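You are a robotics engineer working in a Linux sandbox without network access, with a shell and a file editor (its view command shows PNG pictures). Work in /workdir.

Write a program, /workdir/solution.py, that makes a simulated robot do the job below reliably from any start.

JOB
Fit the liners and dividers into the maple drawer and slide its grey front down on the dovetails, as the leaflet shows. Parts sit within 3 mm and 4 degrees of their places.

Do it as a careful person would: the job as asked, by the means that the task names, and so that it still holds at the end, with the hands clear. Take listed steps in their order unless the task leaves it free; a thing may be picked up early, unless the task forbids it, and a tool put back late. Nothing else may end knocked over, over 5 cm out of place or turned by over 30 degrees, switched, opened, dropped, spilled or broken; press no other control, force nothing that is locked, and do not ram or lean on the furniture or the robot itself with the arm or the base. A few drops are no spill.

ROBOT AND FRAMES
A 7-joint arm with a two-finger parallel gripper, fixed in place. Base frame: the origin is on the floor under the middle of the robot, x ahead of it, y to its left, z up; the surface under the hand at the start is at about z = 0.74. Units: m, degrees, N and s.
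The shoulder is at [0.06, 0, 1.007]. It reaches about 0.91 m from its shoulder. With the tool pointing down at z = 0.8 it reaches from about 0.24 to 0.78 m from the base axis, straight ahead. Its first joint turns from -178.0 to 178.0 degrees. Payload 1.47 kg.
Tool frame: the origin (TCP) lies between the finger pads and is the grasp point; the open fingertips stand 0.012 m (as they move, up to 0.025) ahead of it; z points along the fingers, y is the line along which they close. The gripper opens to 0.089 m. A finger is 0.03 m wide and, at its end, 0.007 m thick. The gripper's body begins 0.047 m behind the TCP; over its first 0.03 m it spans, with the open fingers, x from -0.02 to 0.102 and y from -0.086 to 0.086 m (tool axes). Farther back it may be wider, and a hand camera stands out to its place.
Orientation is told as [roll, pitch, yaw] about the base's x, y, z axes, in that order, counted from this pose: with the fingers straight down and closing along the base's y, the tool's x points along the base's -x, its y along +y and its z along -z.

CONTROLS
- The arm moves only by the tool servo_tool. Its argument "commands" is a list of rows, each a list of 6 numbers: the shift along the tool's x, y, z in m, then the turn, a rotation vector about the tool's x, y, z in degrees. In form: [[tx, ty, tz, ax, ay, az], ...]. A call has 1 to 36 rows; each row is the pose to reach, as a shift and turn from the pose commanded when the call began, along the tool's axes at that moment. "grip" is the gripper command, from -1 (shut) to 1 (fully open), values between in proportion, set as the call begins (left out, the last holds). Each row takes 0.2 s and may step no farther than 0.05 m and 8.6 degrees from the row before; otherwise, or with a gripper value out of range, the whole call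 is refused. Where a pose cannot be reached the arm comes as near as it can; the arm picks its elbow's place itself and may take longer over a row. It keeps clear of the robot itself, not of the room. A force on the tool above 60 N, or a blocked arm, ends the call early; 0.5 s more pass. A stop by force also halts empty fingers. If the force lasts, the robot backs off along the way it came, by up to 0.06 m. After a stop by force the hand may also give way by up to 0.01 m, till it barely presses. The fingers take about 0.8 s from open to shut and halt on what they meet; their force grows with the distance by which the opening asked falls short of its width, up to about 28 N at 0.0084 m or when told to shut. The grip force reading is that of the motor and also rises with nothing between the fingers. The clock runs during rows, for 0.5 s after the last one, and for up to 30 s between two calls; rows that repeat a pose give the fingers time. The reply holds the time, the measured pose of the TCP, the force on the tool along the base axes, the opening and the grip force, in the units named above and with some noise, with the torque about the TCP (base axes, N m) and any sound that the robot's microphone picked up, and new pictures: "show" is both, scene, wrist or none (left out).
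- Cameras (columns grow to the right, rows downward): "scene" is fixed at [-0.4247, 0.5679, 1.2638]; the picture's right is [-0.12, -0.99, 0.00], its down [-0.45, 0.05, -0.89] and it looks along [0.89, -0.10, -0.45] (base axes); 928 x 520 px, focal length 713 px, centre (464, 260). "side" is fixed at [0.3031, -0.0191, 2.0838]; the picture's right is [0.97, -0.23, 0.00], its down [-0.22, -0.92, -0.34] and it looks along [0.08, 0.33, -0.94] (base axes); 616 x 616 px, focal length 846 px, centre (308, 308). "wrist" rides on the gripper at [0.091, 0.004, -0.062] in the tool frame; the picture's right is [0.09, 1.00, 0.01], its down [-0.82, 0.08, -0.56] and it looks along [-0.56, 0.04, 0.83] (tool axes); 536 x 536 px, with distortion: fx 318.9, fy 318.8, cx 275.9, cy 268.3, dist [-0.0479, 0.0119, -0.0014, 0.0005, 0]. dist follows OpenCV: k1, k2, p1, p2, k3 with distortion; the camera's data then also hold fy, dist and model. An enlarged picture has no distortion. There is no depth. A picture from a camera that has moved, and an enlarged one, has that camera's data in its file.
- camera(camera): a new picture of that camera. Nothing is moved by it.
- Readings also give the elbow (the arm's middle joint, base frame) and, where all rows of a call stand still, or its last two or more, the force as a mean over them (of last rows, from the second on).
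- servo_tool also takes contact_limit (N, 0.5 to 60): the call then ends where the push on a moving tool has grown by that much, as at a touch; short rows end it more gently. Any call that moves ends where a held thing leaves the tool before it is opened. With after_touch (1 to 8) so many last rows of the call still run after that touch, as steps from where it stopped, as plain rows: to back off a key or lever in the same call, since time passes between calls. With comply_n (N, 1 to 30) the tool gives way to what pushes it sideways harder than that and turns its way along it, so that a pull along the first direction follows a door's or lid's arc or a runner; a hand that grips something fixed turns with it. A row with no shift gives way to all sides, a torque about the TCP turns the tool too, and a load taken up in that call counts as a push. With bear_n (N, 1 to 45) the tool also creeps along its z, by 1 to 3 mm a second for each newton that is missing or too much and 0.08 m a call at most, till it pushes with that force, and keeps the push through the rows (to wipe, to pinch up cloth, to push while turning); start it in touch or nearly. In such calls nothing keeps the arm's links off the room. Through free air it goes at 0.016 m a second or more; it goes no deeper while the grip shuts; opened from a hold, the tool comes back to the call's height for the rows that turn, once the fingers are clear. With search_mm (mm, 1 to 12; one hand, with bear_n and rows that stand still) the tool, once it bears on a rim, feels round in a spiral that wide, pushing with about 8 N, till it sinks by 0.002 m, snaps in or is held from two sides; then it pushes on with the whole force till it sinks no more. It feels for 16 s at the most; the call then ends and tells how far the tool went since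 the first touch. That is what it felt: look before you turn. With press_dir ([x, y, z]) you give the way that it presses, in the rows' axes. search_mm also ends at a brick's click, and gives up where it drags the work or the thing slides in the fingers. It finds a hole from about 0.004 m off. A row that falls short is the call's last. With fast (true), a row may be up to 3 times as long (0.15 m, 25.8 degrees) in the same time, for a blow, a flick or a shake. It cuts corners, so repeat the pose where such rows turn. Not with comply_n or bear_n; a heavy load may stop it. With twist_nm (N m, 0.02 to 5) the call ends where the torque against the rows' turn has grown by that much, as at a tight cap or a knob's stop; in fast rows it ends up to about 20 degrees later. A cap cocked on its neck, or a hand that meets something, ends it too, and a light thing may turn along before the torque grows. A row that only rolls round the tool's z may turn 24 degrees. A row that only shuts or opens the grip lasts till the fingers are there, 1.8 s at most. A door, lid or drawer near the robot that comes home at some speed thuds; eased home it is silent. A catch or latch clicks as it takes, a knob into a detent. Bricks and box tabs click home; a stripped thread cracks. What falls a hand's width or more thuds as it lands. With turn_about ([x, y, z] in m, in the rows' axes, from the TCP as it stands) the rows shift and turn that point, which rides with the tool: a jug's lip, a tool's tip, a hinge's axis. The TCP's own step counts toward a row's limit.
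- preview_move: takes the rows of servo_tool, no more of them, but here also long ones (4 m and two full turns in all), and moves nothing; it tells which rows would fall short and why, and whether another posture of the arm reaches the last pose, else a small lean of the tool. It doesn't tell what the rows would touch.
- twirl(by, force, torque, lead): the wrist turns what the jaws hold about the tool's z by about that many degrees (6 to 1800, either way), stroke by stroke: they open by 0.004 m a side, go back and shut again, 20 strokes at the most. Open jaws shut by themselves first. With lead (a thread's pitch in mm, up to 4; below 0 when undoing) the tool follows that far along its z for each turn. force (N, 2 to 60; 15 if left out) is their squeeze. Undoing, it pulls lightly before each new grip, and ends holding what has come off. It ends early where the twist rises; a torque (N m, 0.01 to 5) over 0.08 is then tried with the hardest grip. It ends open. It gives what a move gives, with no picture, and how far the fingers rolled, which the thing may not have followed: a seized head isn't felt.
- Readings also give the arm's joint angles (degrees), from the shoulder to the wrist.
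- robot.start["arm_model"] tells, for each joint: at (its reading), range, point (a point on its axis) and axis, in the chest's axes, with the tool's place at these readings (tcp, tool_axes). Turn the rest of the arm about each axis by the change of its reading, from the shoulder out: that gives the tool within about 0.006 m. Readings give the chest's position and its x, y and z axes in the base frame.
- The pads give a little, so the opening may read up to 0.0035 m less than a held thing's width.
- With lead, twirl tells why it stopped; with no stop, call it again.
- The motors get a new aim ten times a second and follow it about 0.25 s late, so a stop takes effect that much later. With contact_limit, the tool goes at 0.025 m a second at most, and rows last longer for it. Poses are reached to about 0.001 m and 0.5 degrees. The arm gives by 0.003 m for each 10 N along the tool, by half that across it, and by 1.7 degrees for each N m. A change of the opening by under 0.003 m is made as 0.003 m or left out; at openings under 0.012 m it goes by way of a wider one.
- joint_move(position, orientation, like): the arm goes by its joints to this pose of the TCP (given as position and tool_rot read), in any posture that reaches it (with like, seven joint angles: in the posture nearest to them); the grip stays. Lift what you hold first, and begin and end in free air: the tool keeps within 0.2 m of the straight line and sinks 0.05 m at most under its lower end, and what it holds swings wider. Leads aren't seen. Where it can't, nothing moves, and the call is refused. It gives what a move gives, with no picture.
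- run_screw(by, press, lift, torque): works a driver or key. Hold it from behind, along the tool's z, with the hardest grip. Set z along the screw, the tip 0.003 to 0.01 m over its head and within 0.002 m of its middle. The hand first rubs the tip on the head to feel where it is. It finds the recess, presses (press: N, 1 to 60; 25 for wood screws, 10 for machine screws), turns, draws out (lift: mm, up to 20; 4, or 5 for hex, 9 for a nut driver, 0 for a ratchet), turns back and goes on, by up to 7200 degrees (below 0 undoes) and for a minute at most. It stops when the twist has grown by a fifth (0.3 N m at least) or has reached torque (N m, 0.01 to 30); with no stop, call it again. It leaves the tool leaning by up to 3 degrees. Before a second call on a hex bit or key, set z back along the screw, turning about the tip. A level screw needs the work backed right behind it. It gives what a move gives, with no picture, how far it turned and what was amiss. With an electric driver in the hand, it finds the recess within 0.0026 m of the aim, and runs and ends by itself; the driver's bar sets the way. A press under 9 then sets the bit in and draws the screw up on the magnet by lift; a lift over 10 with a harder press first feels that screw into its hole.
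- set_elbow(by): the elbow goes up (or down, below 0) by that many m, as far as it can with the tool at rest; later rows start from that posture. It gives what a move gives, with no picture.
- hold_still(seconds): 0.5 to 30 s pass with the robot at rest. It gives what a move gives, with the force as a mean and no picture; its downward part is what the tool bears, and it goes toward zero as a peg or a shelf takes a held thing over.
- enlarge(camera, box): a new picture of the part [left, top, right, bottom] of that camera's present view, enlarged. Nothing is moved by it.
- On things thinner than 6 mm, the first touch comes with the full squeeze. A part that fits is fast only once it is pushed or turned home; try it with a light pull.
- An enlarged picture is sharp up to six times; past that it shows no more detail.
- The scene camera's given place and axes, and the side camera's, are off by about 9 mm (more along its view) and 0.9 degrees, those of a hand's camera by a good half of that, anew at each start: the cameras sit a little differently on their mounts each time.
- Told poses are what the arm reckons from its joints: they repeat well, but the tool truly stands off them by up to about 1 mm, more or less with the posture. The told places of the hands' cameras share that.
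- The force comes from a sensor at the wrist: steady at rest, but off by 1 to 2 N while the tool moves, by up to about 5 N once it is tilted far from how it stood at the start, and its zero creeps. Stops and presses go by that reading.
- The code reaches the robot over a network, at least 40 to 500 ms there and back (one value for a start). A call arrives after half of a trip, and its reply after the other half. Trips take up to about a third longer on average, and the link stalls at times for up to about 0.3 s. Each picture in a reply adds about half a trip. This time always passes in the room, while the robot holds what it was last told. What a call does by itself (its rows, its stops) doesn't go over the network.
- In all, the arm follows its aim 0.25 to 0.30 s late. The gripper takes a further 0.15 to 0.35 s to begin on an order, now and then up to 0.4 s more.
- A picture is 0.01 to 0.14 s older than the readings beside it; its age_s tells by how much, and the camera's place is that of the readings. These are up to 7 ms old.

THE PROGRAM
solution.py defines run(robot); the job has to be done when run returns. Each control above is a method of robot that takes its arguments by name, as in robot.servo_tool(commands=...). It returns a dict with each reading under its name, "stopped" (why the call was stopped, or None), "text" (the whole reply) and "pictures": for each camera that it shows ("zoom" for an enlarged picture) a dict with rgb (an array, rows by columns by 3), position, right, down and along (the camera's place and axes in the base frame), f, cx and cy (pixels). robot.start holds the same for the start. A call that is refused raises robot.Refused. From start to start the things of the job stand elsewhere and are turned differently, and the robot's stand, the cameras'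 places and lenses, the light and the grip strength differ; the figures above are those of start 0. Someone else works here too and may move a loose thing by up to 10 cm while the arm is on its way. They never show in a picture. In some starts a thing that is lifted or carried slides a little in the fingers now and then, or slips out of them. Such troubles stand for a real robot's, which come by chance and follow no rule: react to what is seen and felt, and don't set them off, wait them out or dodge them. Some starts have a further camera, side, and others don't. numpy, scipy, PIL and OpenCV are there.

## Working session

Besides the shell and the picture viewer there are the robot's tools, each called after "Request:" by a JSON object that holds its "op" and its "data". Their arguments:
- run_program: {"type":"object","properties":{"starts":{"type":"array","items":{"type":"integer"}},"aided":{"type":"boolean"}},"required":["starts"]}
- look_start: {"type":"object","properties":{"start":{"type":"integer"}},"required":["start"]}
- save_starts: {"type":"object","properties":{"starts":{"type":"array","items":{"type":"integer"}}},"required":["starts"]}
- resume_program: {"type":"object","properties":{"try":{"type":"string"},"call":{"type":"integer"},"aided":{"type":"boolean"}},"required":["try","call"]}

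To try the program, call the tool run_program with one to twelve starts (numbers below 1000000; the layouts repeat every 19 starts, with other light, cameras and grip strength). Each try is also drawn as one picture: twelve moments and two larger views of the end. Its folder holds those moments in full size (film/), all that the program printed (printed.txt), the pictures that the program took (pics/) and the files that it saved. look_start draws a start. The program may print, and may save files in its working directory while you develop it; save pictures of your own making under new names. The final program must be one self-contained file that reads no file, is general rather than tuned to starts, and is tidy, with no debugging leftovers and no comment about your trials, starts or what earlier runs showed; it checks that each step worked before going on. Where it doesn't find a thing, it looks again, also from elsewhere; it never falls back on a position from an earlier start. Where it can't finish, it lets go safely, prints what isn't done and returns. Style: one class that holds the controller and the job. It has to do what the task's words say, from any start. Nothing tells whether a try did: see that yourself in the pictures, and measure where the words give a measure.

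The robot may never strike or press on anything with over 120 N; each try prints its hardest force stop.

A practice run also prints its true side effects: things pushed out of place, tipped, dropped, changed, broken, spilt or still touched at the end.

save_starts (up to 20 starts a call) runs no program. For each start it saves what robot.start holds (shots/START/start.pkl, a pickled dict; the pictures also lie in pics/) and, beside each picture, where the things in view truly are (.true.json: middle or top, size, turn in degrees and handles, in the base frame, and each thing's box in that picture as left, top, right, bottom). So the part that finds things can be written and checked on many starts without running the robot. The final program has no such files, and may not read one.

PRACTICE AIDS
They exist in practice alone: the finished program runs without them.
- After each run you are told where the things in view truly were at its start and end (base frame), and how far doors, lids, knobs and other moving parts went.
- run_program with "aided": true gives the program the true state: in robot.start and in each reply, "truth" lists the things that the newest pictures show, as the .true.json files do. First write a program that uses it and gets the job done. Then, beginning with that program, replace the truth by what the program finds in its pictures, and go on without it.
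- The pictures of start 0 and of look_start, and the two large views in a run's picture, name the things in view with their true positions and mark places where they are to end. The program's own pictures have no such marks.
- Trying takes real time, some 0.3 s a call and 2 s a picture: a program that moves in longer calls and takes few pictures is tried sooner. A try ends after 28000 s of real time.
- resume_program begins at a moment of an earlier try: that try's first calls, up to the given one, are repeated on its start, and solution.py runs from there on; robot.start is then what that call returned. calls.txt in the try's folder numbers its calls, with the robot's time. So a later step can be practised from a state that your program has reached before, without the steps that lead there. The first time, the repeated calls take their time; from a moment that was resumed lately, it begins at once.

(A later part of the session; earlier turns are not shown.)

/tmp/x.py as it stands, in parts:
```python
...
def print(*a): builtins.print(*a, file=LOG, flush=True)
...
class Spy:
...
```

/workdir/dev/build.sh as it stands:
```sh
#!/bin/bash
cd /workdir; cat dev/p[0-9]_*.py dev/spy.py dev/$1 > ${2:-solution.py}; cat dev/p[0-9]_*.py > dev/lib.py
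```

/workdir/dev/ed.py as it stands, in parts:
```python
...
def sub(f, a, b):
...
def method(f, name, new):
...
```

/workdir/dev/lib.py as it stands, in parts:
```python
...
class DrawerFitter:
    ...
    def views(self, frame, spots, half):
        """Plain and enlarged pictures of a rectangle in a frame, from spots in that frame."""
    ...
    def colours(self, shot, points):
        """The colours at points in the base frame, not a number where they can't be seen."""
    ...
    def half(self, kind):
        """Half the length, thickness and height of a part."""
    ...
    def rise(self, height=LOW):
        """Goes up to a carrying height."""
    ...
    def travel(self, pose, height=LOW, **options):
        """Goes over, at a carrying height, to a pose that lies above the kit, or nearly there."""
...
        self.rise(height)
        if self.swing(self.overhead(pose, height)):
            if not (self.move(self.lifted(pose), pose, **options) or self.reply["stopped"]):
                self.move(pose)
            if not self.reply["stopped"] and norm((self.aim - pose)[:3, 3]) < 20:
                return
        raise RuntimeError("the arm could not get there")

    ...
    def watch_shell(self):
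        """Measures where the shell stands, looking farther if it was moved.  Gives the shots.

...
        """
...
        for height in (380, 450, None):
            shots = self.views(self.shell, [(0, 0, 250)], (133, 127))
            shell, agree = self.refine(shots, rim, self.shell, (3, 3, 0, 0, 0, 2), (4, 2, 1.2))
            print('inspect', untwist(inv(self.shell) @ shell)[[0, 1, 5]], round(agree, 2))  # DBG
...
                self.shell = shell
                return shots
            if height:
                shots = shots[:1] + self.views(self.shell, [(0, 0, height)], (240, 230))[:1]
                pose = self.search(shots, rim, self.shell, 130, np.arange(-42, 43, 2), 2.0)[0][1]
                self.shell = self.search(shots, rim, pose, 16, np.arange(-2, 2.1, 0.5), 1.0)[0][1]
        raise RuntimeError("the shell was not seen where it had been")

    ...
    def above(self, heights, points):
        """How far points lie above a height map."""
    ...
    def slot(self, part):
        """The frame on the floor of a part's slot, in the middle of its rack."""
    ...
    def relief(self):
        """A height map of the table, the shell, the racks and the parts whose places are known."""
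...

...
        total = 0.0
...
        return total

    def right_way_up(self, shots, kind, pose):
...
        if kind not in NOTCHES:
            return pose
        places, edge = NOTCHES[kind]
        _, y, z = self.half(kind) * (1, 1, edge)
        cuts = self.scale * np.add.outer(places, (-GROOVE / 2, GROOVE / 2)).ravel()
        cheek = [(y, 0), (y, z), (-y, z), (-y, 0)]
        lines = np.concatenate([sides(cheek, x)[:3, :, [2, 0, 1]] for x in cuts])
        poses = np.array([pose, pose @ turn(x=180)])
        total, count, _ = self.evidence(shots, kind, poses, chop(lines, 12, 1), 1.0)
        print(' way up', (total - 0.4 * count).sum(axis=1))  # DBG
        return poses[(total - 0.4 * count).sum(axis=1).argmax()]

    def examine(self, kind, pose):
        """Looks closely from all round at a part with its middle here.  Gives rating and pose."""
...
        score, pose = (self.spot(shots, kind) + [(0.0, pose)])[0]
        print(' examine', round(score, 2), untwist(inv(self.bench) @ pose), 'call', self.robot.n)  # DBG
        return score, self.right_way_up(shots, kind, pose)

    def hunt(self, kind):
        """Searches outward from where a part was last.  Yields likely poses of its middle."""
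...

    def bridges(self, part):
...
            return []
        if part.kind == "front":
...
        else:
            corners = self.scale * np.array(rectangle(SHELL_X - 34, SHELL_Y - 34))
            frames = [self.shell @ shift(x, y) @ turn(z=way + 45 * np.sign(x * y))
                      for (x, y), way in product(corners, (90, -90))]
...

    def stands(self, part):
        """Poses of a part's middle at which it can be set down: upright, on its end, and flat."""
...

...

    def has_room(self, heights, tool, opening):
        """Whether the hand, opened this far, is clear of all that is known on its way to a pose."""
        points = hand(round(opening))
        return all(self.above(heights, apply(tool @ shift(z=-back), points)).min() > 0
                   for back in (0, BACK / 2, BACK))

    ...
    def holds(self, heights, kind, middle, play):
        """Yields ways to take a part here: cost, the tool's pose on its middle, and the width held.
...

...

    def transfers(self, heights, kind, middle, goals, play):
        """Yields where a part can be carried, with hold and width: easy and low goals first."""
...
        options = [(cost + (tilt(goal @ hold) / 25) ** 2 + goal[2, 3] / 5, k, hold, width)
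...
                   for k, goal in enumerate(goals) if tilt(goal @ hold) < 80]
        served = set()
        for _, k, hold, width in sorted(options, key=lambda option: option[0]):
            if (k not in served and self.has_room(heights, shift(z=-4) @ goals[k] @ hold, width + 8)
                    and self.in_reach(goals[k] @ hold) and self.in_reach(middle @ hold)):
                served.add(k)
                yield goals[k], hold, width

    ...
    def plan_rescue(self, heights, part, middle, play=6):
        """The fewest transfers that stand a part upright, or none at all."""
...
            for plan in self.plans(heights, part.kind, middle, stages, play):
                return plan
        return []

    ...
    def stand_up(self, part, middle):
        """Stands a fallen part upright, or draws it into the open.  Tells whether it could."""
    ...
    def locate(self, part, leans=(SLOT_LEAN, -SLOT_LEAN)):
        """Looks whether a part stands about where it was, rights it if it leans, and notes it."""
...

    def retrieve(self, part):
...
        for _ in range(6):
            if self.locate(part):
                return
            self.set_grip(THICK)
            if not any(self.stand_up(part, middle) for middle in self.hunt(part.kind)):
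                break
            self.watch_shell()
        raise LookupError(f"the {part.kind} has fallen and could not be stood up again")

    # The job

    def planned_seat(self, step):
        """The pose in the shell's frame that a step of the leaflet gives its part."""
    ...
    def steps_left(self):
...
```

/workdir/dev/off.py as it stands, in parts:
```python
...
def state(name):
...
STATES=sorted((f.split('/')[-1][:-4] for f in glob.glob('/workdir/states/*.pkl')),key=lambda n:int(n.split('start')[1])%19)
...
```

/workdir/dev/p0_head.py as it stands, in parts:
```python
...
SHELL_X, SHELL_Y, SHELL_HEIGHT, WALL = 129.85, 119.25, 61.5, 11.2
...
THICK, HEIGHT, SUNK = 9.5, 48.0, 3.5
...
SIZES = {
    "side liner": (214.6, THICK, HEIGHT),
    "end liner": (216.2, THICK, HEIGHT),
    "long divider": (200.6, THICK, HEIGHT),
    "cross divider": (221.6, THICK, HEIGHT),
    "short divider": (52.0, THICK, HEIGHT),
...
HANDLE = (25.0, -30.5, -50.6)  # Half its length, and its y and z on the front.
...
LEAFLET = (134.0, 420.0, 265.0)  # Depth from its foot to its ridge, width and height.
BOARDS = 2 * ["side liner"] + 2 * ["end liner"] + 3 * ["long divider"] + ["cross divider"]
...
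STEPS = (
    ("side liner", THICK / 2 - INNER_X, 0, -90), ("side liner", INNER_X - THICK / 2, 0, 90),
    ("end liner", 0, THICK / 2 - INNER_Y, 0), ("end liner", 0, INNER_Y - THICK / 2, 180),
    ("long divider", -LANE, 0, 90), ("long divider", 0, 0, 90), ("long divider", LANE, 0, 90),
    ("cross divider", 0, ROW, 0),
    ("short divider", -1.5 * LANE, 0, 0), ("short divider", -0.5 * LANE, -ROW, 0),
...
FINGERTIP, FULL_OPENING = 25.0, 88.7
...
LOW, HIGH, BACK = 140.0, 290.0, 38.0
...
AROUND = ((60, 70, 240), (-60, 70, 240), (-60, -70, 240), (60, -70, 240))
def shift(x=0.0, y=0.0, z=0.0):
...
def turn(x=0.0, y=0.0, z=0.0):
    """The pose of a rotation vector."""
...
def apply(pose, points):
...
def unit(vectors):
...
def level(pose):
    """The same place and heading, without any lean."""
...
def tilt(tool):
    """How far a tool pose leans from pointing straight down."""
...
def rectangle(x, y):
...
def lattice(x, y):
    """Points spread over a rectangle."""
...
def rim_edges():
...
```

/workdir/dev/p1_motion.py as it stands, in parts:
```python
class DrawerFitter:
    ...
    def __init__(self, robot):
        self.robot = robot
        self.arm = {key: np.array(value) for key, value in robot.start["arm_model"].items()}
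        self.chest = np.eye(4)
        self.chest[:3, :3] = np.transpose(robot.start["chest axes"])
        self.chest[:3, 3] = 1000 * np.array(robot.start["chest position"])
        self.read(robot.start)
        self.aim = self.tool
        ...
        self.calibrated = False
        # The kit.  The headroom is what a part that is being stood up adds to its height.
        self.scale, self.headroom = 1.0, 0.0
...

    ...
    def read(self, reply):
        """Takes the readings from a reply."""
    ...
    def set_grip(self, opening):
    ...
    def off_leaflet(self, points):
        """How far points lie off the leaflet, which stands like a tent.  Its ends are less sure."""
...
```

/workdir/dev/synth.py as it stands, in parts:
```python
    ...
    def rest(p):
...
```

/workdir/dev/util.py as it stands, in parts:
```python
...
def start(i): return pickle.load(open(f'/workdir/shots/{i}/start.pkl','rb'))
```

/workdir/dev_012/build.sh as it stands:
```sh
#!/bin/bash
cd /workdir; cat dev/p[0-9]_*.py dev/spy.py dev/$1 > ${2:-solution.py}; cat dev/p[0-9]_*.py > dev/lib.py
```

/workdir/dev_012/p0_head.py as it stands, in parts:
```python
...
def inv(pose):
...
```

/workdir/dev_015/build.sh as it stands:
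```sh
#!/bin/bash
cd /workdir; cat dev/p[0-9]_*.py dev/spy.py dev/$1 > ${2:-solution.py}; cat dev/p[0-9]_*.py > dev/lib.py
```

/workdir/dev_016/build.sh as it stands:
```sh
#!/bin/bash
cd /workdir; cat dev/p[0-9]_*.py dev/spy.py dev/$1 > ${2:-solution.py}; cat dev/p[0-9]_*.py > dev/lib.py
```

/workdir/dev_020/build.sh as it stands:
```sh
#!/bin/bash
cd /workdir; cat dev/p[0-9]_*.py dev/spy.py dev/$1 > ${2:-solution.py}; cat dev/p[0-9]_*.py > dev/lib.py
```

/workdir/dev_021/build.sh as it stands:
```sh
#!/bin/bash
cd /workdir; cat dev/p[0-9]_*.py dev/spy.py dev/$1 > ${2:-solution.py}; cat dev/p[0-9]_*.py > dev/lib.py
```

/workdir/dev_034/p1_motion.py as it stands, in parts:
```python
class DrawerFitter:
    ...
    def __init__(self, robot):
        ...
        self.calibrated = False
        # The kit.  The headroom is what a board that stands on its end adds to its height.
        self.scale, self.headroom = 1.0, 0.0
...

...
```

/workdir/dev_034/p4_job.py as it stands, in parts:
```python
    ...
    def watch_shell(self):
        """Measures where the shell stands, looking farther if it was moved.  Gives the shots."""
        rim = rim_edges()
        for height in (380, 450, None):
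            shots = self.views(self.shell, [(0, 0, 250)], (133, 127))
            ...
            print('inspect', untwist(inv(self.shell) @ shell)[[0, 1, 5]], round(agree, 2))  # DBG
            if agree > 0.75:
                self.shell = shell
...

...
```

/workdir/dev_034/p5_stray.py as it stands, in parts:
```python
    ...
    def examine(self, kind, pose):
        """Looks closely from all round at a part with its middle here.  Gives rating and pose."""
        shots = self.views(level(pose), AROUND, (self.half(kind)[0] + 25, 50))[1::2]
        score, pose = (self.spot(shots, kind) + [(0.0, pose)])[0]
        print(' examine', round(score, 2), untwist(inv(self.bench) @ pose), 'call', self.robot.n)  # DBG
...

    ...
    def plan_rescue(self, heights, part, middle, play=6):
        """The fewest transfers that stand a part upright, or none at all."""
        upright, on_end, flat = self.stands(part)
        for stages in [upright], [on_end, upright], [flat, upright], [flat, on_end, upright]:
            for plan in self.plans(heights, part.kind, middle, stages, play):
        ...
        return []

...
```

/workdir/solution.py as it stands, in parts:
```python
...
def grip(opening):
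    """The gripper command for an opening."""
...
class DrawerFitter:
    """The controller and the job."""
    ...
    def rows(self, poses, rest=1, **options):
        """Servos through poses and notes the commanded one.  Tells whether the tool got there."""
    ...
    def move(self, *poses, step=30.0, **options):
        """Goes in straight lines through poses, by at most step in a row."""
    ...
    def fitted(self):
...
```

View /tmp/a.png

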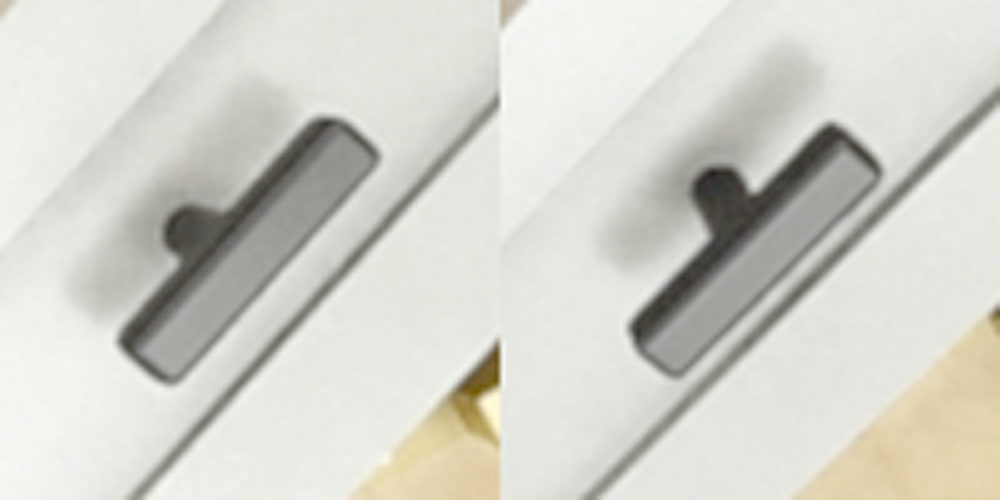

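```bash
cd /workdir/dev; cmp ../solution.py ../final_034.py && echo final-in-place; diff -q p5_stray.py ../dev_034/p5_stray.py; cat > e1_.py <<'E'
from ed import *
sub('p0_head.py','''LEAFLET = (134.0''','''# Dark spots about the front's middle, and the ways they face: its handle, and a dovetail's socket.
MARKS = (((17, -33, 0), (0, -1, 0)), ((124.2, 9, -20), (0, 1, 0)), ((124.2, 5, -50.6), (0, 0, -1)))
LEAFLET = (134.0''')
sub('p5_stray.py','''    def right_way_up(self, shots, kind, pose):
        """The pose of a divider's middle, turned over if its notches show on the wrong edge."""
''','''    def darkness(self, shots, pose):
        """How dark the front's marks look against the wood beside them, with its middle here."""
        total = 0.0
        for shot, (mark, normal), side in product(shots, MARKS, (1, -1)):
            points = self.scale * np.add(mark, [(0, 0, 0), (15, 0, 0)]) * (side, 1, 1)
            dark, plain = np.log(self.colours(shot, apply(pose, points)).mean(axis=1) + 20)
            facing = unit(apply(inv(pose), shot.camera[:3, 3]) - points[0]) @ normal
            total += np.nan_to_num(plain - dark) * np.clip(facing, 0, 0.3)
        return total

    def right_way_up(self, shots, kind, pose):
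        """The pose of a part's middle, turned so that its marks or notches lie where they show."""
        if kind == "front":
            flips = turn(), turn(x=180), turn(y=180), turn(z=180)
            print(' marks', [round(float(self.darkness(shots, pose @ flip)), 2) for flip in flips])  # DBG
            return max((pose @ flip for flip in flips), key=lambda way: self.darkness(shots, way))
''')
sub('p5_stray.py','''        shots = self.views(level(pose), AROUND, (self.half(kind)[0] + 25, 50))[1::2]
''','''        (x, _, z), spots = self.half(kind), np.multiply(AROUND, (1, SIZES[kind][2] / HEIGHT, 1))
        shots = self.views(level(pose), spots, (x + 25, z + 26))[1::2]
''')
method('p5_stray.py','bridges','''
    def bridges(self, part):
        """Frames on the shell in which a part that is due next may rest.  Boards span a corner."""
        if part.kind == "short divider" or part.kind != self.steps_left()[0][0]:
            return []
        if part.kind == "front":
            frames = [self.shell @ turn(z=way) for way in range(0, 360, 45)]
        else:
            corners = self.scale * np.array(rectangle(SHELL_X - 34, SHELL_Y - 34))
            frames = [self.shell @ shift(x, y) @ turn(z=way + 45 * np.sign(x * y))
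                      for (x, y), way in product(corners, (90, -90))]
        area = lattice(self.half(part.kind)[0] + 25, 25)
        return [frame for frame in frames if self.off_leaflet(apply(frame, area)).min() > 0]
''')
sub('p5_stray.py','''    def has_room(self''','''    def front_stands(self, part):
        """Like stands, for the front: upright, face up, and upside down."""
        (_, y, z), bridges = self.half(part.kind), self.bridges(part)
        floors = [self.slot(part) @ turn(z=way) for way in (0, 180)] + bridges
        upright = [floor @ shift(z=z) for floor in floors]
        face_up = [bridge @ shift(z=y) @ turn(x=-90) for bridge in bridges]
        return upright, face_up, [pose @ turn(x=180) for pose in upright]

    def has_room(self''')
sub('p5_stray.py','''    def transfers(self''','''    def front_holds(self, heights, kind, middle, play):
        """Like holds, for the heavy front: by its handle's ends, or midway along an edge."""
        (_, y, z), (reach, out, _) = self.half(kind), self.scale * np.array(HANDLE)
        tips = [(shift(y=out) @ turn(x=angle) @ turn(z=90) @ shift(z=10), 2 * reach)
                for angle in range(-135, -44, 15)]
        tips += [(turn(x=edge) @ shift(z=26 - z) @ turn(y=angle), 2 * y)
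                 for edge, angle in product((0, 180), (0, -20, 20))]
        for (tip, width), way in product(tips, (0, 180)):
            hold = tip @ turn(z=way) @ shift(z=-FINGERTIP)
            lean = tilt(middle @ hold)
            if lean < 75 and self.has_room(heights, middle @ hold, width + play):
                yield (lean / 25) ** 2, hold, width

    def transfers(self''')
sub('p5_stray.py','''        options = [(cost + (tilt(goal @ hold) / 25) ** 2 + goal[2, 3] / 5, k, hold, width)
                   for cost, hold, width in self.holds(heights, kind, middle, play)''','''        holds = self.front_holds if kind == "front" else self.holds
        options = [(cost + (tilt(goal @ hold) / 25) ** 2 + goal[2, 3] / 5, k, hold, width)
                   for cost, hold, width in holds(heights, kind, middle, play)''')
sub('p5_stray.py','''        upright, on_end, flat = self.stands(part)
        for stages in [upright], [on_end, upright], [flat, upright], [flat, on_end, upright]:''','''        upright, near, far = self.front_stands(part) if part.kind == "front" else self.stands(part)
        for stages in [upright], [near, upright], [far, upright], [far, near, upright]:''')
method('p5_stray.py','retrieve','''
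    def retrieve(self, part):
        """Finds a part that has gone astray and, if it has fallen, stands it up again."""
        for _ in range(6):
            if self.locate(part):
                return
            self.set_grip(THICK)
            if not any(self.stand_up(part, middle) for middle in self.hunt(part.kind)):
                break
            self.watch_shell()
        raise LookupError(f"the {part.kind} has fallen and could not be stood up again")
''')
s=open('p5_stray.py').read().rstrip('\n')+'\n'; open('p5_stray.py','w').write(s)
sub('p4_job.py','''        self.rise(height)
        if self.swing''','''        height = max(height, LOW + self.headroom)
        self.rise(height)
        if self.swing''')
sub('p4_job.py','''        """Measures where the shell stands, looking farther if it was moved.  Gives the shots."""
        rim = rim_edges()
''','''        """Measures where the shell stands, looking farther if it was moved.  Gives the shots.

        A fallen front may hide much of the rim.
        """
        rim, hidden = rim_edges(), 0.25 * self.parts[-1].astray
''')
sub('p4_job.py','if agree > 0.75:','if agree > 0.75 - hidden:')
sub('p1_motion.py' if 'what a board that stands' in open('p1_motion.py').read() else 'p0_head.py',"The headroom is what a board that stands on its end adds to its height.","The headroom is what a part that is being stood up adds to its height.")
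E
python3 e1_.py; grep -n "watch_shell" p3_survey.py; sed -n 214,237p p3_survey.py; ./build.sh tail_run.py /tmp/x.py
cat > t_front.py <<'E'
from off import *
import lib; lib.print=lambda *a:None
rng=np.random.default_rng(1); tot={}
for name in STATES:
    j=state(name)
    if j.leaflet is None: continue
    for p,s in zip(j.parts[:-1],STEPS): p.step=s; p.seat=j.planned_seat(s)
    p=j.parts[-1]; p.astray=True; p.seat=None; j.headroom=0
    R=j.relief(); H=cv2.dilate(R,np.ones((3,3)))+.5; o=[]; t0=time.time()
    for k in range(6):
        u=rng.uniform(-.1,1); c=p.home[:3,3]*(1-u)+j.shell[:3,3]*u; mode=k%3
        M=shift(*(c-p.home[:3,3]))@p.home@turn(z=rng.uniform(-30,30)+180*rng.integers(2))@turn(x=(-90,62,118)[mode])
        pts=np.array(list(product(*(np.linspace(-h,h,int(h/2)) for h in j.half('front')))))
        M=shift(z=-j.above(R,apply(M,pts)).min())@M
        if j.off_leaflet(apply(M,pts)).min()<0: continue
        pl=j.plan_rescue(H,p,M); o.append('%s%d'%('UTB'[mode],len(pl))); tot.setdefault(mode,[]).append(len(pl)>0)
    print(name,*o,'%.0fs'%(time.time()-t0))
print({k:(sum(v),len(v)) for k,v in tot.items()})
E
timeout 550 python3 t_front.py
```

```text
final-in-place
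                hidden = self.screened(shot, points, [("front", frame)])
                if np.isfinite(light).all() and not hidden.any():
                    ratios.append(light[1:].min() - light[0])
            print('handle', np.round(ratios, 2))  # DBG
            return np.mean(ratios) if ratios else 0.2
        return max((pose, pose @ turn(z=180)), key=contrast)

    def survey(self):
        """Finds the shell and the parts.  If one is in doubt, it looks from other places, too."""
        self.move(shift(z=max(0, TABLE + 380 - self.aim[2, 3])) @ self.aim, grip=-0.9)
        shots = self.find_shell()
        self.shell = self.orient_shell(shots[1:])
        self.bench = self.last_seen = self.bench_frame(shots[:2]) @ shift(25)
        self.leaflet = self.find_leaflet(shots)
        areas = [(self.bench @ shift(y=270 * side), []) for side in (1, -1)]
        for x, z in ((25, 230), (-50, 280)):
            spots = np.array([(-x, -70, z), (x, -15, z), (-x, 40, z), (x, 95, z)])
            for (frame, shots), side in zip(areas, (1, -1)):
                shots += self.views(frame, spots * (1, side, 1), (130, 100))
            self.parts = self.sort_out(areas)
            if not any(part.astray for part in self.parts):
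                break
        front = self.parts[-1]
        front.pose = self.orient_front([shot for _, shots in areas for shot in shots], front.pose)
017_start38 U1 T1 B3 U2 T1 B3 15s
017_start0 U2 T1 B0 U1 T1 B0 7s
015_start19 U2 T1 B3 U1 T1 B0 5s
016_start0 U1 T0 B3 U1 T0 B3 5s
014_start19 U1 T1 B0 U1 T1 B0 2s
016_start1 U1 T1 B3 U1 T1 B0 2s
015_start20 U1 T1 B0 U1 T1 B3 2s
016_start2 U1 T1 B0 U1 T1 B3 1s
015_start21 U1 T0 B0 U1 T0 B3 1s
014_start22 U1 T1 B3 U2 T1 B0 5s
016_start3 U1 T1 B3 U1 T0 B3 4s
015_start22 U1 T1 B3 U1 T0 B3 1s
016_start4 U1 T1 B3 U1 T1 B0 5s
015_start23 U1 T1 B0 U1 T1 B3 5s
016_start5 U1 T1 B3 U1 T0 B3 2s
015_start24 U1 T1 B0 U1 T1 B3 1s
014_start25 U1 T0 B3 U1 T1 B3 1s
015_start25 U1 T1 B3 U1 T0 B3 2s
014_start26 U1 T1 B0 U1 T0 B3 3s
015_start26 U1 T1 B0 U1 T1 B3 1s
017_start7 U1 T1 B3 U1 T0 B3 1s
015_start27 U1 T0 B3 U0 T0 B0 39s
014_start27 U2 T0 B3 U1 T1 B0 5s
014_start8 U1 T0 B0 U1 T0 B0 7s
014_start9 U1 T1 B3 U1 T1 B0 0s
014_start28 U1 T1 B0 U1 T0 B0 0s
015_start28 U1 T1 B3 U1 T1 B0 1s
015_start29 U1 T0 B3 U1 T1 B3 4s
014_start30 U1 T1 B0 U1 T0 B3 1s
015_start30 U1 T1 B3 U1 T1 B3 2s
016_start12 U1 T1 B0 U1 T1 B3 0s
017_start31 U1 T1 B3 U1 T1 B0 0s
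017_start32 U1 T1 B3 T1 B3 0s
017_start13 U1 T1 B0 U1 T0 2s
016_start13 B3 U1 T0 B3 0s
016_start14 U1 T0 B0 U1 T1 B3 1s
017_start33 U1 T1 B3 U1 T1 B3 9s
016_start15 U1 T1 B0 U1 T0 B0 2s
017_start34 U1 T0 B3 U1 T0 B3 0s
016_start16 U1 T1 B3 U1 T1 B0 0s
014_start35 U1 T1 B0 U1 T1 B3 0s
017_start35 U1 T1 B3 U1 T0 B3 0s
017_start36 U1 T1 B3 U2 T1 B0 6s
016_start17 U1 T1 B3 U2 T1 B3 3s
014_start36 U1 T0 B3 U1 T1 B0 5s
017_start18 U1 T1 B3 U1 T1 B3 1s
017_start37 U1 T1 B3 U1 T1 B3 1s
014_start37 U1 T0 B3 U1 T0 B3 1s
{0: (93, 94), 1: (66, 95), 2: (61, 95)}
```

```bash
cd /workdir/dev; cat > tail_front.py <<'E'


def run(robot):
    spy = Spy(robot); j = spy.j = DrawerFitter(spy)
    rng = np.random.default_rng(int(robot.start['pictures']['wrist']['rgb'].sum()) + SEED)
    insert, views, stand_up, carry, drops, mark = j.insert, j.views, j.stand_up, j.carry, [], [10 ** 9]

    def truth():
        T = [t for c in ('scene', 'wrist') for t in spy.camera(camera=c).get('truth', []) if 'front' in t['name']]
        return T and (apply(inv(j.bench), 1000 * np.array(T[0]['centre'])).round().tolist(), T[0]['tilt'])

    def dropper(part, seat):
        if part.kind != 'front' or len(drops) == NDROP: return insert(part, seat)
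        mode = rng.choice(['start', 'start', 'mid', 'mid', 'mid'])
        j.rise()
        goal = j.shell @ seat @ inv(j.held); d = (goal - j.aim)[:3, 3] * (1, 1, 0); u = d / np.linalg.norm(d)
        if mode == 'mid': j.move(shift(*(d * rng.uniform(0.2, 0.9))) @ j.aim @ turn(z=rng.uniform(-25, 25)))
        v, w = rng.uniform(10, 30), rng.uniform(-4, 4); j.held = None
        j.rows([shift(*(u * v * k)) @ j.aim @ turn(z=w * k) for k in range(1, 6)], grip=grip(30))
        j.rows([j.aim], grip=-1)
        j.last_seen = j.tool; drops.append(truth()); mark[0] = spy.n
        print('DROP', mode, drops[-1], 'call', spy.n)
        raise RuntimeError("dropped")

    def limited(*a):
        if spy.n > mark[0] + 450: raise LookupError('budget')
        return views(*a)

    def told(part, middle):
        print('STAND', apply(inv(j.bench), apply(middle, (0, -13.6, 0))).round(), round(180 - tilt(middle)), 'face', round(-middle[2, 1], 2), 'truth', truth(), 'call', spy.n)
        ok = stand_up(part, middle); print('STOOD', ok, 'call', spy.n); return ok

    def carried(kind, middle, goal):
        print('CARRY width', round(j.opening / j.scale, 1), 'to', apply(inv(j.bench), apply(goal, (0, -13.6, 0))).round(), round(180 - tilt(goal)))
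        carry(kind, middle, goal); print('CARRIED', truth())
    j.insert, j.views, j.stand_up, j.carry = dropper, limited, told, carried
    j.run()
    print('END', spy.n, j.reply['time'], len(j.fitted()))
    builtins.print('END', spy.n, j.reply['time'], len(j.fitted()), drops)

SEED, NDROP = 0, 2
E
./build.sh tail_front.py; python3 -c "
import sys; sys.path.insert(0,'/workdir'); import ast; ast.parse(open('/workdir/solution.py').read())"; awk 'length>100 && !/DBG/ {print FILENAME": "FNR}' p[0-9]*.py
```

```text
(no output)
```

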